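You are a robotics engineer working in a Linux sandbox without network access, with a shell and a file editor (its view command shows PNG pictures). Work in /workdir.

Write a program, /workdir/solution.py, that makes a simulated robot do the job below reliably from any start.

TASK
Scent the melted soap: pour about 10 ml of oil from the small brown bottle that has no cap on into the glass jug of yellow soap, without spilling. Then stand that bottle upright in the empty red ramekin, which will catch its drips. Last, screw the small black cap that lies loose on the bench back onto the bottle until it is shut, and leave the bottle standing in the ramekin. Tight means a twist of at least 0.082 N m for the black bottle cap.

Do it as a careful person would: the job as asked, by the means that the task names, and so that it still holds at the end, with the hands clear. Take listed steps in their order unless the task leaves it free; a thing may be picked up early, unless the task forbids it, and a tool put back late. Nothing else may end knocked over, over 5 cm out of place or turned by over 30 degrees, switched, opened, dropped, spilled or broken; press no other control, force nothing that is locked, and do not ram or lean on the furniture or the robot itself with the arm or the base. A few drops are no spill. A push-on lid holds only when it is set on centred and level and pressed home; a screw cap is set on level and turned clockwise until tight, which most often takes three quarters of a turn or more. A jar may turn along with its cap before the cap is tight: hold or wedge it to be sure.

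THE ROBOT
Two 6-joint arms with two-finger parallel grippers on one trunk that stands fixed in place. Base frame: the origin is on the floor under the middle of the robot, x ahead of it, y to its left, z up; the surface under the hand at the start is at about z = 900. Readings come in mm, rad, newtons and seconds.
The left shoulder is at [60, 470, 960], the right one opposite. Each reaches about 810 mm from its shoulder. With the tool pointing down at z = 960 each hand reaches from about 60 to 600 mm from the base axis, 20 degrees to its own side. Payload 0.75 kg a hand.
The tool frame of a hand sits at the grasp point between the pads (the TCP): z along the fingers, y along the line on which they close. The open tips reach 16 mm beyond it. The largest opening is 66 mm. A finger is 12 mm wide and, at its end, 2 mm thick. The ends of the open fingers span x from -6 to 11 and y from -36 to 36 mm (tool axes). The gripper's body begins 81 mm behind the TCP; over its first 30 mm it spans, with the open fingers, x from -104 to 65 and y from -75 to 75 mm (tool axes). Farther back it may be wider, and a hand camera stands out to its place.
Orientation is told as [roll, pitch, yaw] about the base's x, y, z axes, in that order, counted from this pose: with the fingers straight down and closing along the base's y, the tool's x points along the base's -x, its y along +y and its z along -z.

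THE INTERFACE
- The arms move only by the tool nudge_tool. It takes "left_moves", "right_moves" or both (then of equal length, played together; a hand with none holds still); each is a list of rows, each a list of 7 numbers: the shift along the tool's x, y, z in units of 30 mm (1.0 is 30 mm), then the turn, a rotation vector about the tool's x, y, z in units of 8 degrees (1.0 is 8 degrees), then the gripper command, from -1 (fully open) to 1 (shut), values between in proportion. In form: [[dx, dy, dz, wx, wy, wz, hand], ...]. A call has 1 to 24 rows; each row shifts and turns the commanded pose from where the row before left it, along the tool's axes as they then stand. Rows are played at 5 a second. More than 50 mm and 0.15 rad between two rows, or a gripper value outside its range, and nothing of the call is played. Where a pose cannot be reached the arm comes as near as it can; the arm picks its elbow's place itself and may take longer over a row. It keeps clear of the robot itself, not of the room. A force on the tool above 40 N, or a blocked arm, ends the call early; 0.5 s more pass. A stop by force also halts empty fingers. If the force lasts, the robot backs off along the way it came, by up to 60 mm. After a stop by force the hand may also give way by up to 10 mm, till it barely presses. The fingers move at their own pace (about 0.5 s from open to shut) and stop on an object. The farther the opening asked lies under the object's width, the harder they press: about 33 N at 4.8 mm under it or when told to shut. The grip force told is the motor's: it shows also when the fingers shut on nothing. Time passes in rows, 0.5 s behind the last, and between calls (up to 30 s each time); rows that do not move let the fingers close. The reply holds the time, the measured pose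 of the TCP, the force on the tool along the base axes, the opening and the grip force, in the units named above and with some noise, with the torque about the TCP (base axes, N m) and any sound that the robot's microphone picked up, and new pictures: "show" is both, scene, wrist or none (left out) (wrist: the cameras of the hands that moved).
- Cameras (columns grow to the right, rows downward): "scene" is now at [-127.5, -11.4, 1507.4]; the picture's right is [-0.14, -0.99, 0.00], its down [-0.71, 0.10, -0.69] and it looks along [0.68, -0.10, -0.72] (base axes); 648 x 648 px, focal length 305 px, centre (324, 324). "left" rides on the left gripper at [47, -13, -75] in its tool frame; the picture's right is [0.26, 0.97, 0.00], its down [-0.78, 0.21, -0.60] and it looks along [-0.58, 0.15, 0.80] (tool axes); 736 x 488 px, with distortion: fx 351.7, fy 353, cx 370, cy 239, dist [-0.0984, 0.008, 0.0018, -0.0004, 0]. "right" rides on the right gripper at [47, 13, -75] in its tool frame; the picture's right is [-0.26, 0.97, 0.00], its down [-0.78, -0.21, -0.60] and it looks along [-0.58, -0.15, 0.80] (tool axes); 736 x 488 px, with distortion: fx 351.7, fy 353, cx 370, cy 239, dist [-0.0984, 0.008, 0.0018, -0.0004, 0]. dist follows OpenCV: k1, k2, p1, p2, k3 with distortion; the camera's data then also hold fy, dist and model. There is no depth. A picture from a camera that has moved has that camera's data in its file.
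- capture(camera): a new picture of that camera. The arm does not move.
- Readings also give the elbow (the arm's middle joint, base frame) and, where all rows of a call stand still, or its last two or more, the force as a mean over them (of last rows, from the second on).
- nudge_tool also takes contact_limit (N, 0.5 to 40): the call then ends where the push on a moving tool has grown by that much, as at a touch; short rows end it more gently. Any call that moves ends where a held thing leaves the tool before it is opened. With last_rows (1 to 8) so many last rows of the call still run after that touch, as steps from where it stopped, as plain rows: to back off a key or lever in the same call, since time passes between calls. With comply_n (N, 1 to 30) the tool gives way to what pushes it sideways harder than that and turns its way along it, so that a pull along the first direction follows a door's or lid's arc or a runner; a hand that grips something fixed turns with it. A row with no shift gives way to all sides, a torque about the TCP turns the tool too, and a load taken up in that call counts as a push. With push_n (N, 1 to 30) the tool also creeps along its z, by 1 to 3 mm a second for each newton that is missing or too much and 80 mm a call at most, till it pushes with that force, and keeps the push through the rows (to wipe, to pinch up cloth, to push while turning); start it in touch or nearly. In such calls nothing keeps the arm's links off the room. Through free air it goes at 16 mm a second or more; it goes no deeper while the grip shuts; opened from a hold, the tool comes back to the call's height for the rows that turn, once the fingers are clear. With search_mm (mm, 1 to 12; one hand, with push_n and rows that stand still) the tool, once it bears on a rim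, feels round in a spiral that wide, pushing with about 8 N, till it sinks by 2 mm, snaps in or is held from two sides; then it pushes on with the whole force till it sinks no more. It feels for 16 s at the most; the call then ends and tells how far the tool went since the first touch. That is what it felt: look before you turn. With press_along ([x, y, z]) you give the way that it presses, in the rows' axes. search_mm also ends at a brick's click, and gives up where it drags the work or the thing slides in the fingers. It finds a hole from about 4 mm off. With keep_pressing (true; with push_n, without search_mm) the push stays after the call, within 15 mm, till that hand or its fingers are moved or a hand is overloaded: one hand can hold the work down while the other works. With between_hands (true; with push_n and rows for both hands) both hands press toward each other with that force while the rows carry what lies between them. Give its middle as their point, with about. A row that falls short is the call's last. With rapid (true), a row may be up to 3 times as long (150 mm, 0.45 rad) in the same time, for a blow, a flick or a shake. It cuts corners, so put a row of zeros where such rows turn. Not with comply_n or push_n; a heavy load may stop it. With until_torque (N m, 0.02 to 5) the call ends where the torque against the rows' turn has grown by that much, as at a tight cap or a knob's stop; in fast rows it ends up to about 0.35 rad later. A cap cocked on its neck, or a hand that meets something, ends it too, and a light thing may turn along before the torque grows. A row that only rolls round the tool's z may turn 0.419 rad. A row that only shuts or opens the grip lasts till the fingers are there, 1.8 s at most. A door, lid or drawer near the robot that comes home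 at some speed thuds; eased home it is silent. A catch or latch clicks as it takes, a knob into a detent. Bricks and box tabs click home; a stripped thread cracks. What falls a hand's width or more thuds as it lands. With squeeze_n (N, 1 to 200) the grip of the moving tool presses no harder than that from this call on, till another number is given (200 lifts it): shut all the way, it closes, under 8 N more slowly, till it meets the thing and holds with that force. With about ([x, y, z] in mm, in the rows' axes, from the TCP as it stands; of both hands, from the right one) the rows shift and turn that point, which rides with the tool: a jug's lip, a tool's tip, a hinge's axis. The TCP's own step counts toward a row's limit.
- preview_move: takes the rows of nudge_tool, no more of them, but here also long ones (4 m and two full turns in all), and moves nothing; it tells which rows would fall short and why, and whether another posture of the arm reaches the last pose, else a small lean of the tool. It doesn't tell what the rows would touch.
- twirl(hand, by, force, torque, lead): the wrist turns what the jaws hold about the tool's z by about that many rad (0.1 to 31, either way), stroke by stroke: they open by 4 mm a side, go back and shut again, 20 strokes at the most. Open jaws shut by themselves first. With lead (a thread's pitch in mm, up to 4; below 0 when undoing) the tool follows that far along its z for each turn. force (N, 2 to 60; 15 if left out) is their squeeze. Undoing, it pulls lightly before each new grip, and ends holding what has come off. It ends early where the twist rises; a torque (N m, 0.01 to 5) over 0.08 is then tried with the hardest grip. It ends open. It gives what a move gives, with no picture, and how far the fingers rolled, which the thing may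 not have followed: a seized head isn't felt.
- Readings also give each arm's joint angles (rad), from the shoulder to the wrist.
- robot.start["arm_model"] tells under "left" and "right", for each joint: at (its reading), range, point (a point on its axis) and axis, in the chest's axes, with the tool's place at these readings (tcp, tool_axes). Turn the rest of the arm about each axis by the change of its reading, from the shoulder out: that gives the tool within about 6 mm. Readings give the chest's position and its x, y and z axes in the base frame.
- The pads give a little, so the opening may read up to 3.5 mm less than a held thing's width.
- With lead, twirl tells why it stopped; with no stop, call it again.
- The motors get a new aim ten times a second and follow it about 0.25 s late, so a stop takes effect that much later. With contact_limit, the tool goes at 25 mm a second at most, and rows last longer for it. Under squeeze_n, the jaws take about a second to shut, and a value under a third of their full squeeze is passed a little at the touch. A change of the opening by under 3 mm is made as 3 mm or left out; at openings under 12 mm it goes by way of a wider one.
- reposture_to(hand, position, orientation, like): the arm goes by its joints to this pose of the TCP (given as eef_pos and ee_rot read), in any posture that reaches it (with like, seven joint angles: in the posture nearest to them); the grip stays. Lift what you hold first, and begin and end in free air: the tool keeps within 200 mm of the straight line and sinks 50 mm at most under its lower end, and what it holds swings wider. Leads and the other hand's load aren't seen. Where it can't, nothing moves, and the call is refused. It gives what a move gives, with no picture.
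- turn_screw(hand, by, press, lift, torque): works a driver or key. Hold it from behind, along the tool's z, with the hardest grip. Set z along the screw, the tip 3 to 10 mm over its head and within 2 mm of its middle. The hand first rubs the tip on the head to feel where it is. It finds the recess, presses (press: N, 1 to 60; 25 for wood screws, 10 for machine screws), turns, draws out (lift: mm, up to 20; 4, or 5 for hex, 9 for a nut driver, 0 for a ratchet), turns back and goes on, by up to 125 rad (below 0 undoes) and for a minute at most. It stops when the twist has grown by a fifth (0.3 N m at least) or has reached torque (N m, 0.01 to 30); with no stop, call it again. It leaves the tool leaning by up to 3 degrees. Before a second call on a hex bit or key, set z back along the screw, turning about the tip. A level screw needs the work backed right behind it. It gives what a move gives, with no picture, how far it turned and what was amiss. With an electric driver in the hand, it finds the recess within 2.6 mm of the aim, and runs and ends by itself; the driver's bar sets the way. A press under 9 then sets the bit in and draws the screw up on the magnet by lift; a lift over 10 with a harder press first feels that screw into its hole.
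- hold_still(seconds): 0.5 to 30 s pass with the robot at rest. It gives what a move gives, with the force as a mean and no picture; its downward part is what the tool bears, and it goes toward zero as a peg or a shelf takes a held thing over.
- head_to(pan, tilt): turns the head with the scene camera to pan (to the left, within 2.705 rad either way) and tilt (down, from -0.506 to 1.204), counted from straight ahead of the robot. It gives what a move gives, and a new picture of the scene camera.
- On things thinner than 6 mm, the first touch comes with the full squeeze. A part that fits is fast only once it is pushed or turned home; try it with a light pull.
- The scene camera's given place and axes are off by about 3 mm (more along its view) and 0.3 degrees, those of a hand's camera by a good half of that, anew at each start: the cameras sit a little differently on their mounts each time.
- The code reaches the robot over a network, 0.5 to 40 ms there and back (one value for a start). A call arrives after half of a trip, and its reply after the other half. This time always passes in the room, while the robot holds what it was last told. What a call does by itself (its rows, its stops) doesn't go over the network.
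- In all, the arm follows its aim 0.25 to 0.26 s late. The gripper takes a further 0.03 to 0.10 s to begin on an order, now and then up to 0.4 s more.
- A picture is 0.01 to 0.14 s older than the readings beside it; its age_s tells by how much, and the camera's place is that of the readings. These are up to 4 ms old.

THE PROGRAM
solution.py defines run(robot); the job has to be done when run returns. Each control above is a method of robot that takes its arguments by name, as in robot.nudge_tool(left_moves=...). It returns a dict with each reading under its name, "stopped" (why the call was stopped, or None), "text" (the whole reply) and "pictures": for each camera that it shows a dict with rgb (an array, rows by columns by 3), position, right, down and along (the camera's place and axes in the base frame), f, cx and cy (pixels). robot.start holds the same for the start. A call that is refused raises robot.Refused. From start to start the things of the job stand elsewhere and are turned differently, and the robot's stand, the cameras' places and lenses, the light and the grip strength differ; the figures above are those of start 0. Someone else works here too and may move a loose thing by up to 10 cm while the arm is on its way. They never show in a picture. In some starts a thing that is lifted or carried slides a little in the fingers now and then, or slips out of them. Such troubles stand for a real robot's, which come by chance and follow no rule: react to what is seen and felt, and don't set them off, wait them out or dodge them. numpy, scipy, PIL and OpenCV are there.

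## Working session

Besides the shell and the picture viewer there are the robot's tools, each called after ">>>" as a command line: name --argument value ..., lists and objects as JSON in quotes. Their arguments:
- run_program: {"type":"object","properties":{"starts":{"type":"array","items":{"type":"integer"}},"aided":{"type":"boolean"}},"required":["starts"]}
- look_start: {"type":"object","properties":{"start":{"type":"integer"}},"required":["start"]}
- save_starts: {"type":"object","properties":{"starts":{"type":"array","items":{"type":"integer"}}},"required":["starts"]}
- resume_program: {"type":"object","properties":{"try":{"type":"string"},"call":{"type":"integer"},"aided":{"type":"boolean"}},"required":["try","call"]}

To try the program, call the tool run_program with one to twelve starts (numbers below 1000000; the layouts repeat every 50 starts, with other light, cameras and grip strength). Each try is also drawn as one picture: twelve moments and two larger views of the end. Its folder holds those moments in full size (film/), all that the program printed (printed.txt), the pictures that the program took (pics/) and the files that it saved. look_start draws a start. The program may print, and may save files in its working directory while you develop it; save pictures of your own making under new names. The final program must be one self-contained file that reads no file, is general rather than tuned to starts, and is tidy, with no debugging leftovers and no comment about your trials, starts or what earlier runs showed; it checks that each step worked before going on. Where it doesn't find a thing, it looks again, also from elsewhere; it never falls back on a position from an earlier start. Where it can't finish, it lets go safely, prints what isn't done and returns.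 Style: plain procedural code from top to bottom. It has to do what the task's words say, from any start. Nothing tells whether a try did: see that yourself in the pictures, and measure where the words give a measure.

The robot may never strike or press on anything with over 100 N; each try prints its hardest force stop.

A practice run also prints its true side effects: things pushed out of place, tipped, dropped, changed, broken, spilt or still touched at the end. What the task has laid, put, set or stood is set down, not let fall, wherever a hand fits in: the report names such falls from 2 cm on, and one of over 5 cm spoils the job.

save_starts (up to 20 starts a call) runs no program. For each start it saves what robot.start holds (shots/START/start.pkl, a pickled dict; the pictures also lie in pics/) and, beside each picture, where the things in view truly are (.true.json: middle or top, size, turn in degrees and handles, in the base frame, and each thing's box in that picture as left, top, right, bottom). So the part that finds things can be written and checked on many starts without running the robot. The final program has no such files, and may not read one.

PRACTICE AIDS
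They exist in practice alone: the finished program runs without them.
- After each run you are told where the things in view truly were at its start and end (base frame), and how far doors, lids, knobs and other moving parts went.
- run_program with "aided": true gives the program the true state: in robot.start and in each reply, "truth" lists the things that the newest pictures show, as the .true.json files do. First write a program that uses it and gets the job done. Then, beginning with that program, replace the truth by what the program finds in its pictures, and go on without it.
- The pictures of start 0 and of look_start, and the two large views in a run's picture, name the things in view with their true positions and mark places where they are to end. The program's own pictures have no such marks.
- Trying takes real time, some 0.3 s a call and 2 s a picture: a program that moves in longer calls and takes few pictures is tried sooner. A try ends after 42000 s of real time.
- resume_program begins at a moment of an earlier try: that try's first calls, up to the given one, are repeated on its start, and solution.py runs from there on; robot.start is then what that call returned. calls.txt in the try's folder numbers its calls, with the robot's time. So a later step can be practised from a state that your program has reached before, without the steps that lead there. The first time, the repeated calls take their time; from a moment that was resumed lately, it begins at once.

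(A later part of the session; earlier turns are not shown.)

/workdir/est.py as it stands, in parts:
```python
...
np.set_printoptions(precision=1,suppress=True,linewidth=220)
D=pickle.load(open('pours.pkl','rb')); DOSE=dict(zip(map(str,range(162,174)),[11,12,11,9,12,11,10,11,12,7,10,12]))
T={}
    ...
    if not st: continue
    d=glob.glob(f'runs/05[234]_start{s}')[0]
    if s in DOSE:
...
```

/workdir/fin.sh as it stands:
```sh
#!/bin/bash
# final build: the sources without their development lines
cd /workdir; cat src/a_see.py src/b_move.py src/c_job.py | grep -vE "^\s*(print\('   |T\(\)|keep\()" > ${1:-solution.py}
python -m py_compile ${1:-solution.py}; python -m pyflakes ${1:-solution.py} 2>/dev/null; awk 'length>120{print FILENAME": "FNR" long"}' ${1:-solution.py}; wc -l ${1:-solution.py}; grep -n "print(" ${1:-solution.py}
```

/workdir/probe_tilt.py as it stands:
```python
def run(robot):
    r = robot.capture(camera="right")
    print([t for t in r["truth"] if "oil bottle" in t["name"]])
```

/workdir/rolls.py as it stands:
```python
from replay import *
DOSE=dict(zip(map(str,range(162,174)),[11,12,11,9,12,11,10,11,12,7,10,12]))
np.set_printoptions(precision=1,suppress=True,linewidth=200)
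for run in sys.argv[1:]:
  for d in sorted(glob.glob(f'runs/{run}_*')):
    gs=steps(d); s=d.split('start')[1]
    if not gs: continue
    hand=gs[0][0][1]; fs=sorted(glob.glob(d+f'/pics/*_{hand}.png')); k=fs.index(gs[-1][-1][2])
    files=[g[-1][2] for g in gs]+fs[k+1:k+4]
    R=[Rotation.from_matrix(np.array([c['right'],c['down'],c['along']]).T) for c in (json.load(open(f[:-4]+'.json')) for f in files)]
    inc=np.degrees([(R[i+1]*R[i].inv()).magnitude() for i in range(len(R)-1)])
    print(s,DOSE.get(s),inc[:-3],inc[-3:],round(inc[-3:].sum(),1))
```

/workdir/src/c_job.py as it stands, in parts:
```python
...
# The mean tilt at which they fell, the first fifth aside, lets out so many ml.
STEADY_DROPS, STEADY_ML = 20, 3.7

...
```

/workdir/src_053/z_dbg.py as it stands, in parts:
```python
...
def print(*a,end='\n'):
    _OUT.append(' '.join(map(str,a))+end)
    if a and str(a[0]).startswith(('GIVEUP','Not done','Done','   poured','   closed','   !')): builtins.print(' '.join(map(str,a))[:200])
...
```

View /workdir/re.png

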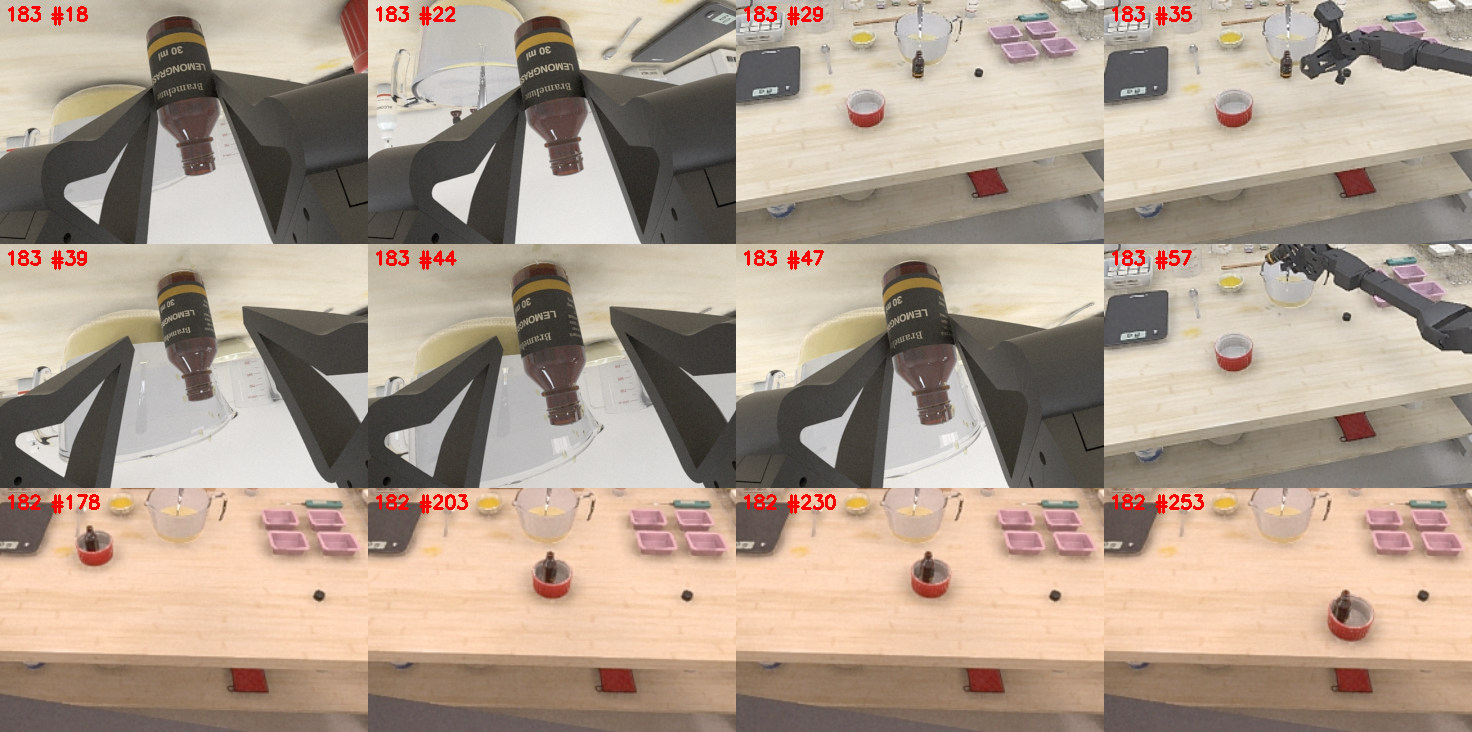

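```bash
cd /workdir && sed -n 14,30p runs/080_start183/calls.txt | awk '{printf "%s:%s %s | ",$1,$2,$4}'; cat > solution.py <<'E'
def run(robot):
    print([l for l in robot.start["text"].split("\n") if not l.startswith(("left", "chest", "head"))])
E
```

```text
14:16.4 nudge_tool | 15:17.8 nudge_tool | 16:17.8 capture | 17:19.4 nudge_tool | 18:20.9 nudge_tool | 19:20.9 capture | 20:23.2 nudge_tool | 21:24.2 hold_still | 22:25.1 nudge_tool | 23:26.5 nudge_tool | 24:30.0 nudge_tool | 25:30.0 capture | 26:32.1 nudge_tool | 27:35.9 nudge_tool | 28:37.2 nudge_tool | 29:37.2 capture | 30:38.1 capture | 
```

>>> resume_program --try "080_start183" --call 20

```text
start 183: the program ran to its end; ended at 23 s after 0 calls; force stops 0; side effects: none; picture: runs/081_start183/film.png
truly, at the start (base frame, mm): lemongrass oil bottle middle [566.0, -132.0, 939.0], turned -51.0 degrees; glass measuring jug middle [720.0, -180.0, 954.0], turned 113.0 degrees; ramekin middle [487.0, 7.0, 923.0], turned -48.0 degrees; microwave time dial middle [636.0, 505.0, 1046.0], turned to 0.0 degrees (shut 0.0, open 330.0); microwave start button middle [648.0, 484.0, 946.0], slid to -0.0 (shut 0.0, open 2.0); microwave stop button middle [643.0, 528.0, 946.0], slid to -0.0 (shut 0.0, open 2.0); black bottle cap middle [613.0, -304.0, 908.0], turned -84.0 degrees; microwave door middle [636.0, 736.0, 1041.0], turned to 0.0 degrees (shut 0.0, open 100.0)
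truly, at the end (base frame, mm): lemongrass oil bottle middle [626.0, -137.0, 939.0], turned -27.0 degrees; glass measuring jug middle [720.0, -180.0, 954.0], turned 113.0 degrees; ramekin middle [487.0, 7.0, 923.0], turned -48.0 degrees; stirring spoon middle [749.0, -158.0, 965.0], turned 174.0 degrees; black bottle cap middle [613.0, -304.0, 908.0], turned -84.0 degrees; small dish middle [791.0, 11.0, 916.0], turned -84.0 degrees; soap mould middle [684.0, -442.0, 914.0], turned -84.0 degrees; wooden spatula middle [928.0, -108.0, 906.0], turned -82.0 degrees; teaspoon middle [717.0, 115.0, 907.0], turned 11.0 degrees; microwave time dial middle [636.0, 505.0, 1046.0], turned to 0.0 degrees (shut 0.0, open 330.0); spray button middle [936.0, -363.0, 1035.0], slid to -0.0 (shut 0.0, open 6.0); alcohol spray bottle middle [936.0, -363.0, 961.0], turned -84.0 degrees; microwave start button middle [648.0, 484.0, 946.0], slid to -0.0 (shut 0.0, open 2.0); microwave stop button middle [643.0, 528.0, 946.0], slid to -0.0 (shut 0.0, open 2.0); black bottle cap middle [1036.0, -172.0, 974.0], turned -78.0 degrees; black bottle cap middle [1023.0, -57.0, 974.0], turned -94.0 degrees
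truly, parts that move: microwave time dial turns from 0 (shut) to 330 (open) degrees: 0 at the start, 0 to 0 on the way, 0 at the end; microwave start button slides from 0 (shut) to 2 (open) mm: -0 at the start, -0 to -0 on the way, -0 at the end; microwave stop button slides from 0 (shut) to 2 (open) mm: -0 at the start, -0 to -0 on the way, -0 at the end; microwave door turns from 0 (shut) to 100 (open) degrees: 0 at the start, 0 to 0 on the way, 0 at the end; spray button slides from 0 (shut) to 6 (open) mm: -0 at the start, -0 to -0 on the way, -0 at the end
['clock: 23.2', 'right_eef_pos: [632.9, -163.6, 1097.3]', 'right_ee_rot: [0.03, -1.229, 0.461]', 'right_force: [7.3, 3.4, 3.3]', 'right_wrist_torque: [-0.17, 0.4, 0.01]', 'right_finger_gap: 0.0', 'right_grip_force: 17.1', 'right_joint angles: [0.49, 0.379, 0.0, 1.367, 0.019, 0.169, -0.01]', 'right_elbow: [207.0, -392.0, 1217.1]', "right joints allow a turn about the tool's z of: [3.142, -3.142]", 'heard: thud', 'stopped in row 6 (right hand): the held thing left the tool; the commanded pose is now the measured one']
```

```bash
cd /workdir && cp final_080.py solution.py; cat runs/080_start183/pics/0{18,22}_right.json | cut -c1-60
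```

```text
{"position": [479.0, -173.7, 971.9], "right": [-0.3823, 0.90
```

```bash
cd /workdir && cp probe_empty.py solution.py
```

```text
(no output)
```

>>> resume_program --try "080_start174" --call 111

```text
start 174: the program ran to its end; ended at 132 s after 9 calls; force stops 0; side effects: lemongrass oil tipped; spilled 15 ml or g; lemongrass oil is still touched; something was spilt; picture: runs/082_start174/film.png
truly, at the start (base frame, mm): lemongrass oil bottle middle [402.0, -120.0, 939.0], turned -82.0 degrees; glass measuring jug middle [677.0, -189.0, 954.0], turned 102.0 degrees; ramekin middle [462.0, -24.0, 923.0], turned 145.0 degrees; black bottle cap middle [548.0, -290.0, 908.0], turned -95.0 degrees; microwave time dial middle [727.0, 500.0, 1046.0], turned to 0.0 degrees (shut 0.0, open 330.0)
truly, at the end (base frame, mm): lemongrass oil bottle middle [470.0, -352.0, 1036.0], turned 143.0 degrees; glass measuring jug middle [677.0, -189.0, 954.0], turned 102.0 degrees; ramekin middle [462.0, -24.0, 923.0], turned 145.0 degrees; black bottle cap middle [548.0, -290.0, 908.0], turned -95.0 degrees; soap mould middle [590.0, -439.0, 914.0], turned -95.0 degrees; soap mould middle [580.0, -563.0, 914.0], turned -95.0 degrees; soap mould middle [690.0, -447.0, 914.0], turned -95.0 degrees; stirring spoon middle [709.0, -173.0, 965.0], turned 163.0 degrees; soap mould middle [680.0, -572.0, 914.0], turned -95.0 degrees; spray button middle [854.0, -411.0, 1035.0], slid to -0.0 (shut 0.0, open 6.0); alcohol spray bottle middle [854.0, -411.0, 961.0], turned -95.0 degrees; probe thermometer middle [777.0, -547.0, 908.0], turned -95.0 degrees; microwave time dial middle [727.0, 500.0, 1046.0], turned to 0.0 degrees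 (shut 0.0, open 330.0)
truly, parts that move: microwave time dial turns from 0 (shut) to 330 (open) degrees: 0 at the start, 0 to 0 on the way, 0 at the end; spray button slides from 0 (shut) to 6 (open) mm: -0 at the start, -0 to -0 on the way, -0 at the end
emptied [ 466. -364. 1032.   90.  160.    0.] 30.4
```

>>> resume_program --try "080_start175" --call 99

```text
start 175: the program ran to its end; ended at 129 s after 9 calls; force stops 0; side effects: lemongrass oil tipped; spilled 13 ml or g; lemongrass oil is still touched; something was spilt; picture: runs/083_start175/film.png
truly, at the start (base frame, mm): lemongrass oil bottle middle [457.0, -191.0, 939.0], turned -100.0 degrees; glass measuring jug middle [677.0, -133.0, 954.0], turned 106.0 degrees; ramekin middle [462.0, 122.0, 923.0], turned 82.0 degrees; microwave time dial middle [680.0, 557.0, 1046.0], turned to 0.0 degrees (shut 0.0, open 330.0); black bottle cap middle [554.0, -242.0, 908.0], turned -91.0 degrees; microwave start button middle [689.0, 535.0, 946.0], slid to -0.0 (shut 0.0, open 2.0)
truly, at the end (base frame, mm): lemongrass oil bottle middle [470.0, -354.0, 1033.0], turned 140.0 degrees; glass measuring jug middle [677.0, -133.0, 954.0], turned 106.0 degrees; ramekin middle [462.0, 122.0, 923.0], turned 82.0 degrees; black bottle cap middle [554.0, -242.0, 908.0], turned -91.0 degrees; soap mould middle [607.0, -388.0, 914.0], turned -91.0 degrees; soap mould middle [605.0, -513.0, 914.0], turned -91.0 degrees; soap mould middle [707.0, -390.0, 914.0], turned -91.0 degrees; soap mould middle [705.0, -515.0, 914.0], turned -91.0 degrees; stirring spoon middle [708.0, -115.0, 965.0], turned 167.0 degrees; probe thermometer middle [800.0, -484.0, 908.0], turned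 -91.0 degrees; spray button middle [868.0, -342.0, 1035.0], slid to -0.0 (shut 0.0, open 6.0); microwave time dial middle [680.0, 557.0, 1046.0], turned to 0.0 degrees (shut 0.0, open 330.0); alcohol spray bottle middle [868.0, -342.0, 961.0], turned -91.0 degrees; microwave start button middle [689.0, 535.0, 946.0], slid to -0.0 (shut 0.0, open 2.0)
truly, parts that move: microwave time dial turns from 0 (shut) to 330 (open) degrees: 0 at the start, 0 to 0 on the way, 0 at the end; microwave start button slides from 0 (shut) to 2 (open) mm: -0 at the start, -0 to -0 on the way, -0 at the end; spray button slides from 0 (shut) to 6 (open) mm: -0 at the start, -0 to -0 on the way, -0 at the end
emptied [ 465. -362. 1028.   89.  160.    0.] 31.3
```

>>> resume_program --try "080_start176" --call 106

```text
start 176: the program ran to its end; ended at 130 s after 9 calls; force stops 0; side effects: lemongrass oil tipped; spilled 12 ml or g; lemongrass oil is still touched; something was spilt; picture: runs/084_start176/film.png
truly, at the start (base frame, mm): lemongrass oil bottle middle [341.0, -118.0, 939.0], turned -96.0 degrees; glass measuring jug middle [645.0, -163.0, 954.0], turned 108.0 degrees; ramekin middle [452.0, 118.0, 923.0], turned 69.0 degrees; microwave time dial middle [614.0, 527.0, 1046.0], turned to 0.0 degrees (shut 0.0, open 330.0); microwave start button middle [624.0, 505.0, 946.0], slid to -0.0 (shut 0.0, open 2.0); microwave stop button middle [623.0, 549.0, 946.0], slid to -0.0 (shut 0.0, open 2.0); black bottle cap middle [529.0, -278.0, 908.0], turned -88.0 degrees; kitchen scale middle [620.0, 290.0, 909.0], turned -88.0 degrees
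truly, at the end (base frame, mm): lemongrass oil bottle middle [471.0, -355.0, 1033.0], turned 146.0 degrees; glass measuring jug middle [645.0, -163.0, 954.0], turned 108.0 degrees; ramekin middle [452.0, 118.0, 923.0], turned 69.0 degrees; black bottle cap middle [529.0, -278.0, 908.0], turned -88.0 degrees; soap mould middle [589.0, -421.0, 914.0], turned -88.0 degrees; soap mould middle [593.0, -546.0, 914.0], turned -88.0 degrees; soap mould middle [688.0, -418.0, 914.0], turned -88.0 degrees; stirring spoon middle [675.0, -144.0, 965.0], turned 170.0 degrees; soap mould middle [693.0, -543.0, 914.0], turned -88.0 degrees; microwave time dial middle [614.0, 527.0, 1046.0], turned to 0.0 degrees (shut 0.0, open 330.0); spray button middle [847.0, -362.0, 1035.0], slid to -0.0 (shut 0.0, open 6.0); microwave start button middle [624.0, 505.0, 946.0], slid to -0.0 (shut 0.0, open 2.0); alcohol spray bottle middle [847.0, -362.0, 961.0], turned -88.0 degrees; microwave stop button middle [623.0, 549.0, 946.0], slid to -0.0 (shut 0.0, open 2.0); probe thermometer middle [787.0, -507.0, 908.0], turned -88.0 degrees; kitchen scale middle [620.0, 290.0, 909.0], turned -88.0 degrees
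truly, parts that move: microwave time dial turns from 0 (shut) to 330 (open) degrees: 0 at the start, 0 to 0 on the way, 0 at the end; microwave start button slides from 0 (shut) to 2 (open) mm: -0 at the start, -0 to -0 on the way, -0 at the end; microwave stop button slides from 0 (shut) to 2 (open) mm: -0 at the start, -0 to -0 on the way, -0 at the end; spray button slides from 0 (shut) to 6 (open) mm: -0 at the start, -0 to -0 on the way, -0 at the end
emptied [ 4.66e+02 -3.62e+02  1.03e+03  9.00e+01  1.59e+02  1.00e+00] 30.6
```

>>> resume_program --try "080_start177" --call 105

```text
start 177: the program ran to its end; ended at 128 s after 9 calls; force stops 0; side effects: lemongrass oil tipped; spilled 13 ml or g; lemongrass oil is still touched; something was spilt; picture: runs/085_start177/film.png
truly, at the start (base frame, mm): lemongrass oil bottle middle [491.0, -246.0, 939.0], turned -35.0 degrees; glass measuring jug middle [706.0, -152.0, 954.0], turned 113.0 degrees; ramekin middle [482.0, 25.0, 923.0], turned -107.0 degrees; microwave time dial middle [616.0, 533.0, 1046.0], turned to 0.0 degrees (shut 0.0, open 330.0); microwave start button middle [627.0, 512.0, 946.0], slid to -0.0 (shut 0.0, open 2.0); microwave stop button middle [622.0, 555.0, 946.0], slid to -0.0 (shut 0.0, open 2.0); microwave door middle [613.0, 764.0, 1041.0], turned to 0.0 degrees (shut 0.0, open 100.0)
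truly, at the end (base frame, mm): lemongrass oil bottle middle [466.0, -369.0, 1037.0], turned 84.0 degrees; glass measuring jug middle [706.0, -152.0, 954.0], turned 113.0 degrees; ramekin middle [482.0, 25.0, 923.0], turned -107.0 degrees; black bottle cap middle [600.0, -277.0, 908.0], turned -83.0 degrees; soap mould middle [672.0, -414.0, 914.0], turned -83.0 degrees; soap mould middle [687.0, -538.0, 914.0], turned -83.0 degrees; soap mould middle [771.0, -402.0, 914.0], turned -83.0 degrees; microwave time dial middle [616.0, 533.0, 1046.0], turned to 0.0 degrees (shut 0.0, open 330.0); stirring spoon middle [735.0, -130.0, 965.0], turned 175.0 degrees; soap mould middle [786.0, -526.0, 914.0], turned -83.0 degrees; microwave start button middle [627.0, 512.0, 946.0], slid to -0.0 (shut 0.0, open 2.0); microwave stop button middle [622.0, 555.0, 946.0], slid to -0.0 (shut 0.0, open 2.0); microwave door middle [613.0, 764.0, 1041.0], turned to 0.0 degrees (shut 0.0, open 100.0)
truly, parts that move: microwave time dial turns from 0 (shut) to 330 (open) degrees: 0 at the start, 0 to 0 on the way, 0 at the end; microwave start button slides from 0 (shut) to 2 (open) mm: -0 at the start, -0 to -0 on the way, -0 at the end; microwave stop button slides from 0 (shut) to 2 (open) mm: -0 at the start, -0 to -0 on the way, -0 at the end; microwave door turns from 0 (shut) to 100 (open) degrees: 0 at the start, 0 to 0 on the way, 0 at the end; spray button slides from 0 (shut) to 6 (open) mm: -0 at the start, -0 to -0 on the way, -0 at the end
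emptied [ 467. -362. 1028.   90.  160.    0.] 30.4
```

>>> resume_program --try "080_start178" --call 111

```text
start 178: the program ran to its end; ended at 128 s after 9 calls; force stops 0; side effects: lemongrass oil tipped; spilled 13 ml or g; lemongrass oil is still touched; something was spilt; picture: runs/086_start178/film.png
truly, at the start (base frame, mm): lemongrass oil bottle middle [421.0, -152.0, 939.0], turned -154.0 degrees; glass measuring jug middle [694.0, -135.0, 954.0], turned 100.0 degrees; ramekin middle [457.0, 35.0, 923.0], turned 77.0 degrees; black bottle cap middle [560.0, -230.0, 908.0], turned -97.0 degrees
truly, at the end (base frame, mm): lemongrass oil bottle middle [474.0, -346.0, 1026.0], turned -169.0 degrees; glass measuring jug middle [694.0, -135.0, 954.0], turned 100.0 degrees; ramekin middle [457.0, 35.0, 923.0], turned 77.0 degrees; soap mould middle [598.0, -381.0, 914.0], turned -97.0 degrees; black bottle cap middle [560.0, -230.0, 908.0], turned -97.0 degrees; soap mould middle [582.0, -505.0, 914.0], turned -97.0 degrees; soap mould middle [697.0, -393.0, 914.0], turned -97.0 degrees; soap mould middle [682.0, -517.0, 914.0], turned -97.0 degrees; stirring spoon middle [726.0, -120.0, 965.0], turned 161.0 degrees; probe thermometer middle [780.0, -496.0, 908.0], turned -97.0 degrees; spray button middle [862.0, -363.0, 1035.0], slid to -0.0 (shut 0.0, open 6.0); alcohol spray bottle middle [862.0, -363.0, 961.0], turned -97.0 degrees
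truly, parts that move: spray button slides from 0 (shut) to 6 (open) mm: -0 at the start, -0 to -0 on the way, -0 at the end
emptied [ 467. -362. 1027.   89.  160.    0.] 31.7
```

>>> resume_program --try "080_start179" --call 102

```text
start 179: the program ran to its end; ended at 124 s after 9 calls; force stops 0; side effects: lemongrass oil tipped; spilled 14 ml or g; lemongrass oil is still touched; something was spilt; picture: runs/087_start179/film.png
truly, at the start (base frame, mm): lemongrass oil bottle middle [508.0, -73.0, 939.0], turned 43.0 degrees; glass measuring jug middle [687.0, -156.0, 954.0], turned 111.0 degrees; ramekin middle [451.0, 142.0, 923.0], turned 171.0 degrees; microwave time dial middle [625.0, 531.0, 1046.0], turned to 0.0 degrees (shut 0.0, open 330.0); microwave start button middle [636.0, 510.0, 946.0], slid to -0.0 (shut 0.0, open 2.0); microwave stop button middle [633.0, 554.0, 946.0], slid to -0.0 (shut 0.0, open 2.0); black bottle cap middle [576.0, -277.0, 908.0], turned -85.0 degrees; soap mould middle [642.0, -417.0, 914.0], turned -85.0 degrees; soap mould middle [652.0, -541.0, 914.0], turned -85.0 degrees
truly, at the end (base frame, mm): lemongrass oil bottle middle [476.0, -357.0, 1028.0], turned -3.0 degrees; glass measuring jug middle [687.0, -156.0, 954.0], turned 111.0 degrees; ramekin middle [451.0, 142.0, 923.0], turned 171.0 degrees; black bottle cap middle [576.0, -277.0, 908.0], turned -85.0 degrees; soap mould middle [642.0, -417.0, 914.0], turned -85.0 degrees; soap mould middle [652.0, -541.0, 914.0], turned -85.0 degrees; soap mould middle [742.0, -409.0, 914.0], turned -85.0 degrees; stirring spoon middle [717.0, -136.0, 965.0], turned 172.0 degrees; microwave time dial middle [625.0, 531.0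, 1046.0], turned to 0.0 degrees (shut 0.0, open 330.0); soap mould middle [752.0, -534.0, 914.0], turned -85.0 degrees; microwave start button middle [636.0, 510.0, 946.0], slid to -0.0 (shut 0.0, open 2.0); microwave stop button middle [633.0, 554.0, 946.0], slid to -0.0 (shut 0.0, open 2.0); spray button middle [898.0, -347.0, 1035.0], slid to -0.0 (shut 0.0, open 6.0); alcohol spray bottle middle [898.0, -347.0, 961.0], turned -85.0 degrees; probe thermometer middle [844.0, -494.0, 908.0], turned -85.0 degrees
truly, parts that move: microwave time dial turns from 0 (shut) to 330 (open) degrees: 0 at the start, 0 to 0 on the way, 0 at the end; microwave start button slides from 0 (shut) to 2 (open) mm: -0 at the start, -0 to -0 on the way, -0 at the end; microwave stop button slides from 0 (shut) to 2 (open) mm: -0 at the start, -0 to -0 on the way, -0 at the end; spray button slides from 0 (shut) to 6 (open) mm: -0 at the start, -0 to -0 on the way, -0 at the end
emptied [ 466. -365. 1032.   90.  159.    0.] 30.4
```

>>> resume_program --try "080_start180" --call 111

```text
start 180: the program ran to its end; ended at 130 s after 9 calls; force stops 0; side effects: lemongrass oil tipped; spilled 12 ml or g; lemongrass oil is still touched; something was spilt; picture: runs/088_start180/film.png
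truly, at the start (base frame, mm): lemongrass oil bottle middle [345.0, -140.0, 939.0], turned 177.0 degrees; glass measuring jug middle [655.0, -96.0, 954.0], turned 107.0 degrees; ramekin middle [378.0, 173.0, 923.0], turned 93.0 degrees; microwave time dial middle [646.0, 594.0, 1046.0], turned to 0.0 degrees (shut 0.0, open 330.0); black bottle cap middle [535.0, -208.0, 908.0], turned -90.0 degrees; microwave start button middle [655.0, 572.0, 946.0], slid to -0.0 (shut 0.0, open 2.0); kitchen scale middle [644.0, 358.0, 909.0], turned -90.0 degrees; microwave stop button middle [655.0, 616.0, 946.0], slid to -0.0 (shut 0.0, open 2.0)
truly, at the end (base frame, mm): lemongrass oil bottle middle [482.0, -373.0, 1026.0], turned -110.0 degrees; glass measuring jug middle [655.0, -96.0, 954.0], turned 107.0 degrees; ramekin middle [378.0, 173.0, 923.0], turned 93.0 degrees; soap mould middle [590.0, -352.0, 914.0], turned -90.0 degrees; soap mould middle [590.0, -477.0, 914.0], turned -90.0 degrees; black bottle cap middle [535.0, -208.0, 908.0], turned -90.0 degrees; soap mould middle [690.0, -352.0, 914.0], turned -90.0 degrees; soap mould middle [690.0, -477.0, 914.0], turned -90.0 degrees; probe thermometer middle [785.0, -445.0, 908.0], turned -90.0 degrees; on key of the thermometer middle [785.0, -534.0, 916.0], slid to -0.0 (shut 0.0, open 2.0); stirring spoon middle [686.0, -78.0, 965.0], turned 168.0 degrees; spray button middle [850.0, -302.0, 1035.0], slid to -0.0 (shut 0.0, open 6.0); microwave time dial middle [646.0, 594.0, 1046.0], turned to 0.0 degrees (shut 0.0, open 330.0); alcohol spray bottle middle [850.0, -302.0, 961.0], turned -90.0 degrees; microwave start button middle [655.0, 572.0, 946.0], slid to -0.0 (shut 0.0, open 2.0); goat milk soap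 bar middle [796.0, -657.0, 929.0], turned -88.0 degrees
truly, parts that move: microwave time dial turns from 0 (shut) to 330 (open) degrees: 0 at the start, 0 to 0 on the way, 0 at the end; microwave start button slides from 0 (shut) to 2 (open) mm: -0 at the start, -0 to -0 on the way, -0 at the end; microwave stop button slides from 0 (shut) to 2 (open) mm: -0 at the start, -0 to -0 on the way, -0 at the end; spray button slides from 0 (shut) to 6 (open) mm: -0 at the start, -0 to -0 on the way, -0 at the end; on key of the thermometer slides from 0 (shut) to 2 (open) mm: -0 at the start, -0 to -0 on the way, -0 at the end
emptied [ 467. -363. 1029.   90.  160.    0.] 31.8
```

>>> resume_program --try "080_start181" --call 120

```text
start 181: the program ran to its end; ended at 131 s after 9 calls; force stops 0; side effects: lemongrass oil tipped; spilled 13 ml or g; lemongrass oil is still touched; something was spilt; picture: runs/089_start181/film.png
truly, at the start (base frame, mm): lemongrass oil bottle middle [510.0, -237.0, 939.0], turned -36.0 degrees; glass measuring jug middle [685.0, -232.0, 954.0], turned 102.0 degrees; ramekin middle [491.0, 34.0, 923.0], turned -82.0 degrees; black bottle cap middle [557.0, -334.0, 908.0], turned -94.0 degrees; microwave time dial middle [728.0, 457.0, 1046.0], turned to 0.0 degrees (shut 0.0, open 330.0)
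truly, at the end (base frame, mm): lemongrass oil bottle middle [481.0, -388.0, 1033.0], turned 85.0 degrees; glass measuring jug middle [685.0, -232.0, 954.0], turned 102.0 degrees; ramekin middle [491.0, 34.0, 923.0], turned -82.0 degrees; black bottle cap middle [557.0, -334.0, 908.0], turned -94.0 degrees; soap mould middle [601.0, -483.0, 914.0], turned -94.0 degrees; soap mould middle [592.0, -607.0, 914.0], turned -94.0 degrees; soap mould middle [701.0, -490.0, 914.0], turned -94.0 degrees; stirring spoon middle [717.0, -216.0, 965.0], turned 164.0 degrees; soap mould middle [692.0, -615.0, 914.0], turned -94.0 degrees; spray button middle [864.0, -452.0, 1035.0], slid to -0.0 (shut 0.0, open 6.0); alcohol spray bottle middle [864.0, -452.0, 961.0], turned -94.0 degrees; probe thermometer middle [789.0, -589.0, 908.0], turned -94.0 degrees; microwave time dial middle [728.0, 457.0, 1046.0], turned to 0.0 degrees (shut 0.0, open 330.0)
truly, parts that move: microwave time dial turns from 0 (shut) to 330 (open) degrees: 0 at the start, 0 to 0 on the way, 0 at the end; spray button slides from 0 (shut) to 6 (open) mm: -0 at the start, -0 to -0 on the way, -0 at the end
emptied [ 468. -363. 1032.   90.  160.    0.] 30.4
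```

>>> resume_program --try "080_start182" --call 111

```text
start 182: the program ran to its end; ended at 128 s after 9 calls; force stops 0; side effects: lemongrass oil tipped; spilled 12 ml or g; lemongrass oil is still touched; something was spilt; picture: runs/090_start182/film.png
truly, at the start (base frame, mm): lemongrass oil bottle middle [464.0, 37.0, 939.0], turned 90.0 degrees; glass measuring jug middle [664.0, 61.0, 954.0], turned 113.0 degrees; ramekin middle [530.0, 271.0, 923.0], turned 9.0 degrees; kitchen scale tare button middle [519.0, 445.0, 919.0], slid to -0.0 (shut 0.0, open 2.0); kitchen scale middle [598.0, 510.0, 909.0], turned -83.0 degrees; microwave time dial middle [572.0, 745.0, 1046.0], turned to 0.0 degrees (shut 0.0, open 330.0); microwave start button middle [584.0, 725.0, 946.0], slid to -0.0 (shut 0.0, open 2.0); soap mould middle [645.0, -325.0, 914.0], turned -83.0 degrees
truly, at the end (base frame, mm): lemongrass oil bottle middle [497.0, 451.0, 1023.0], turned -126.0 degrees; glass measuring jug middle [664.0, 61.0, 954.0], turned 113.0 degrees; ramekin middle [530.0, 271.0, 923.0], turned 9.0 degrees; kitchen scale tare button middle [519.0, 445.0, 919.0], slid to -0.0 (shut 0.0, open 2.0); kitchen scale middle [598.0, 510.0, 909.0], turned -83.0 degrees; teaspoon middle [657.0, 356.0, 907.0], turned 12.0 degrees; microwave start button middle [584.0, 725.0, 946.0], slid to -0.0 (shut 0.0, open 2.0); microwave time dial middle [572.0, 745.0, 1046.0], turned to 0.0 degrees (shut 0.0, open 330.0); small dish middle [732.0, 253.0, 916.0], turned -83.0 degrees; microwave stop button middle [578.0, 768.0, 946.0], slid to -0.0 (shut 0.0, open 2.0); cube of soap base middle [813.0, 528.0, 916.0], turned -89.0 degrees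; cube of soap base middle [809.0, 561.0, 916.0], turned -80.0 degrees; soap base tub middle [807.0, 576.0, 925.0], turned -83.0 degrees; cube of soap base middle [806.0, 592.0, 916.0], turned -76.0 degrees; cube of soap base middle [801.0, 624.0, 916.0], turned -75.0 degrees; cube of soap base middle [844.0, 532.0, 916.0], turned -76.0 degrees
truly, parts that move: kitchen scale tare button slides from 0 (shut) to 2 (open) mm: -0 at the start, -0 to -0 on the way, -0 at the end; microwave time dial turns from 0 (shut) to 330 (open) degrees: 0 at the start, 0 to 0 on the way, 0 at the end; microwave start button slides from 0 (shut) to 2 (open) mm: -0 at the start, -0 to -0 on the way, -0 at the end; microwave stop button slides from 0 (shut) to 2 (open) mm: -0 at the start, -0 to -0 on the way, -0 at the end
emptied [ 478.  450. 1028.   89. -159.    0.] 31.3
```

>>> resume_program --try "080_start183" --call 153

```text
start 183: the program ran to its end; ended at 176 s after 9 calls; force stops 0; side effects: lemongrass oil tipped; spilled 12 ml or g; lemongrass oil is still touched; something was spilt; picture: runs/091_start183/film.png
truly, at the start (base frame, mm): lemongrass oil bottle middle [566.0, -132.0, 939.0], turned -51.0 degrees; glass measuring jug middle [720.0, -180.0, 954.0], turned 113.0 degrees; ramekin middle [487.0, 7.0, 923.0], turned -48.0 degrees; microwave time dial middle [636.0, 505.0, 1046.0], turned to 0.0 degrees (shut 0.0, open 330.0); microwave start button middle [648.0, 484.0, 946.0], slid to -0.0 (shut 0.0, open 2.0); microwave stop button middle [643.0, 528.0, 946.0], slid to -0.0 (shut 0.0, open 2.0); black bottle cap middle [613.0, -304.0, 908.0], turned -84.0 degrees; microwave door middle [636.0, 736.0, 1041.0],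 turned to 0.0 degrees (shut 0.0, open 100.0)
truly, at the end (base frame, mm): lemongrass oil bottle middle [472.0, -346.0, 1038.0], turned 91.0 degrees; glass measuring jug middle [731.0, -178.0, 954.0], turned 107.0 degrees; ramekin middle [487.0, 7.0, 923.0], turned -48.0 degrees; black bottle cap middle [613.0, -304.0, 908.0], turned -84.0 degrees; soap mould middle [684.0, -442.0, 914.0], turned -84.0 degrees; soap mould middle [697.0, -566.0, 914.0], turned -84.0 degrees; stirring spoon middle [743.0, -156.0, 958.0], turned 171.0 degrees; soap mould middle [783.0, -431.0, 914.0], turned -84.0 degrees; microwave time dial middle [636.0, 505.0, 1046.0], turned to 0.0 degrees (shut 0.0, open 330.0); soap mould middle [797.0, -555.0, 914.0], turned -84.0 degrees; microwave start button middle [648.0, 484.0, 946.0], slid to -0.0 (shut 0.0, open 2.0); microwave stop button middle [643.0, 528.0, 946.0], slid to -0.0 (shut 0.0, open 2.0); microwave door middle [636.0, 736.0, 1041.0], turned to 0.0 degrees (shut 0.0, open 100.0)
truly, parts that move: microwave time dial turns from 0 (shut) to 330 (open) degrees: 0 at the start, 0 to 0 on the way, 0 at the end; microwave start button slides from 0 (shut) to 2 (open) mm: -0 at the start, -0 to -0 on the way, -0 at the end; microwave stop button slides from 0 (shut) to 2 (open) mm: -0 at the start, -0 to -0 on the way, -0 at the end; microwave door turns from 0 (shut) to 100 (open) degrees: 0 at the start, 0 to 0 on the way, 0 at the end; spray button slides from 0 (shut) to 6 (open) mm: -0 at the start, -0 to -0 on the way, -0 at the end
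emptied [ 4.660e+02 -3.570e+02  1.028e+03  8.900e+01  1.590e+02 -1.000e+00] 30.4
```

```bash
cd /workdir && cp final_080.py solution.py && cmp solution.py runs/080_start174/solution.py && echo "final restored"
```

```text
final restored
```

```bash
cd /workdir && python replay.py 080 && sed -i 's/range(162,174)),\[11,12,11,9,12,11,10,11,12,7,10,12\]/range(162,184)),[11,12,11,9,12,11,10,11,12,7,10,12,7,9,10,9,9,8,10,9,10,10]/' est.py rolls.py && sed -i "s/d=glob.glob(f'runs\/05\[234\]_start{s}')\[0\]/d=(glob.glob(f'runs\/05[234]_start{s}')+glob.glob(f'runs\/080_start{s}'))[0]/" est.py && python rolls.py 080
```

```text
174 [0, 0, 0, 0, 0, 0, 0, 2, 1, 7, 9] zone 6721
175 [0, 0, 0, 0, 0, 0, 1, 9, 12] zone 6517
176 [0, 0, 0, 0, 0, 0, 4, 2, 10, 7] zone 6991
177 [0, 0, 0, 0, 0, 0, 3, 5, 7, 9] zone 7201
178 [0, 0, 0, 0, 0, 0, 3, 2, 3, 8, 4] zone 7663
179 [0, 0, 0, 0, 0, 1, 3, 2, 9, 7] zone 6430
180 [0, 0, 0, 0, 0, 0, 0, 0, 7, 10, 5] zone 5718
181 [0, 0, 0, 0, 0, 0, 0, 5, 1, 5, 5, 7] zone 5794
182 [0, 0, 0, 0, 0, 0, 2, 0, 4, 5, 9] zone 6189
183 [0, 0, 0, 0, 0, 0, 1, 4, 1, 3, 3, 11] zone 7237
174 7 [1.7 2.2 2.3 1.8 2.8 1.8 2.3 2.2 2.6 2.5] [2.7 3.8 3.5] 10.0
175 9 [1.8 2.5 1.6 2.  2.5 1.8 1.6 2.5] [2.9 2.7 2.9] 8.6
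176 10 [2.1 2.2 1.9 2.6 1.8 2.4 2.4 1.9 2.8] [2.7 2.3 2.8] 7.8
177 9 [1.8 1.9 2.2 2.  1.5 2.7 1.9 2.  2.3] [1.9 2.1 2.3] 6.3
178 9 [1.7 1.7 2.3 2.  1.8 2.1 2.  1.7 2.7 1.8] [2.9 1.7 3. ] 7.6
179 8 [2.5 2.  2.5 1.6 2.8 2.  2.1 2.4 2.5] [2.  2.7 2.7] 7.3
180 10 [1.6 2.7 1.7 2.5 1.8 2.  2.5 2.1 1.9 2.4] [2.5 2.4 2.4] 7.2
181 9 [2.6 2.  2.3 2.1 2.3 2.2 2.1 2.7 2.3 2.3 2.3] [2.6 2.8 2.7] 8.1
182 10 [1.7 2.2 1.8 2.4 2.5 1.7 1.9 3.  1.8 2.2] [2.7 3.  2.8] 8.4
183 10 [1.7 2.3 1.9 2.3 2.1 2.3 1.9 2.  1.7 2.4 1.9] [2.2 1.6 2.2] 6.1
```

```bash
cd /workdir && cp probe_empty.py solution.py
```

```text
(no output)
```

>>> resume_program --try "080_start174" --call 25

```text
start 174: the program ran to its end; ended at 93 s after 9 calls; force stops 0; side effects: lemongrass oil tipped; spilled 22 ml or g; lemongrass oil is still touched; something was spilt; picture: runs/092_start174/film.png
truly, at the start (base frame, mm): lemongrass oil bottle middle [402.0, -120.0, 939.0], turned -82.0 degrees; glass measuring jug middle [677.0, -189.0, 954.0], turned 102.0 degrees; ramekin middle [462.0, -24.0, 923.0], turned 145.0 degrees; black bottle cap middle [548.0, -290.0, 908.0], turned -95.0 degrees; microwave time dial middle [727.0, 500.0, 1046.0], turned to 0.0 degrees (shut 0.0, open 330.0)
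truly, at the end (base frame, mm): lemongrass oil bottle middle [469.0, -353.0, 1028.0], turned 143.0 degrees; glass measuring jug middle [677.0, -189.0, 954.0], turned 102.0 degrees; ramekin middle [462.0, -24.0, 923.0], turned 145.0 degrees; black bottle cap middle [548.0, -290.0, 908.0], turned -95.0 degrees; soap mould middle [590.0, -439.0, 914.0], turned -95.0 degrees; soap mould middle [580.0, -563.0, 914.0], turned -95.0 degrees; soap mould middle [690.0, -447.0, 914.0], turned -95.0 degrees; stirring spoon middle [709.0, -173.0, 965.0], turned 163.0 degrees; soap mould middle [680.0, -572.0, 914.0], turned -95.0 degrees; spray button middle [854.0, -411.0, 1035.0], slid to -0.0 (shut 0.0, open 6.0); alcohol spray bottle middle [854.0, -411.0, 961.0], turned -95.0 degrees; probe thermometer middle [777.0, -547.0, 908.0], turned -95.0 degrees; microwave time dial middle [727.0, 500.0, 1046.0], turned to 0.0 degrees (shut 0.0, open 330.0)
truly, parts that move: microwave time dial turns from 0 (shut) to 330 (open) degrees: 0 at the start, 0 to 0 on the way, 0 at the end; spray button slides from 0 (shut) to 6 (open) mm: -0 at the start, -0 to -0 on the way, -0 at the end
emptied [ 465. -363. 1029.   89.  160.    0.] 30.4
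```

```bash
cd /workdir && sed 's/"oil bottle"/"lemongrass"/' probe_tilt.py > solution.py
```

```text
(no output)
```

>>> resume_program --try "080_start174" --call 109 --aided true

```text
start 174: the program ran to its end; ended at 65 s after 1 calls; force stops 0; side effects: lemongrass oil tipped; lemongrass oil is still touched; picture: runs/093_start174/film.png
truly, at the start (base frame, mm): lemongrass oil bottle middle [402.0, -120.0, 939.0], turned -82.0 degrees; glass measuring jug middle [677.0, -189.0, 954.0], turned 102.0 degrees; ramekin middle [462.0, -24.0, 923.0], turned 145.0 degrees; black bottle cap middle [548.0, -290.0, 908.0], turned -95.0 degrees; microwave time dial middle [727.0, 500.0, 1046.0], turned to 0.0 degrees (shut 0.0, open 330.0)
truly, at the end (base frame, mm): lemongrass oil bottle middle [673.0, -131.0, 1064.0], turned 153.0 degrees; glass measuring jug middle [677.0, -189.0, 954.0], turned 102.0 degrees; ramekin middle [462.0, -24.0, 923.0], turned 145.0 degrees; stirring spoon middle [709.0, -173.0, 965.0], turned 163.0 degrees; small dish middle [784.0, -15.0, 916.0], turned -95.0 degrees; black bottle cap middle [548.0, -290.0, 908.0], turned -95.0 degrees; wooden spatula middle [895.0, -158.0, 906.0], turned -93.0 degrees; teaspoon middle [731.0, 101.0, 907.0], turned 0.0 degrees; black bottle cap middle [998.0, -127.0, 974.0], turned -105.0 degrees; soap mould middle [690.0, -447.0, 914.0], turned -95.0 degrees; black bottle cap middle [1005.0, -186.0, 974.0], turned -97.0 degrees; alcohol spray bottle middle [854.0, -411.0, 961.0], turned -95.0 degrees; soap mould middle [590.0, -439.0, 914.0], turned -95.0 degrees; lavender oil bottle middle [998.0, -127.0, 939.0], turned -105.0 degrees; tea tree oil bottle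 middle [1005.0, -186.0, 939.0], turned -97.0 degrees; melting jug middle [941.0, 89.0, 972.0], turned -65.0 degrees
truly, parts that move: microwave time dial turns from 0 (shut) to 330 (open) degrees: 0 at the start, 0 to 0 on the way, 0 at the end; spray button slides from 0 (shut) to 6 (open) mm: -0 at the start, -0 to -0 on the way, -0 at the end
[{'name': 'lemongrass oil bottle', 'centre': [673.0, -131.0, 1064.0], 'size': [33.0, 33.0, 79.0], 'yaw': 153.0, 'tilt': 88, 'foot_top_z': [1045.0, 1082.0]}]
```

```bash
cd /workdir && cp final_080.py solution.py
```

```text
(no output)
```

```bash
cd /workdir && sed -i 's/STEADY_DROPS, STEADY_ML = 20, 3.7/STEADY_DROPS, STEADY_ML = 20, 3.0/' src/c_job.py && ./fin.sh | head -1 && cp solution.py final_094.py && diff final_080.py solution.py
```

```text
1255 solution.py
764c764
< STEADY_DROPS, STEADY_ML = 20, 3.7
---
> STEADY_DROPS, STEADY_ML = 20, 3.0
```

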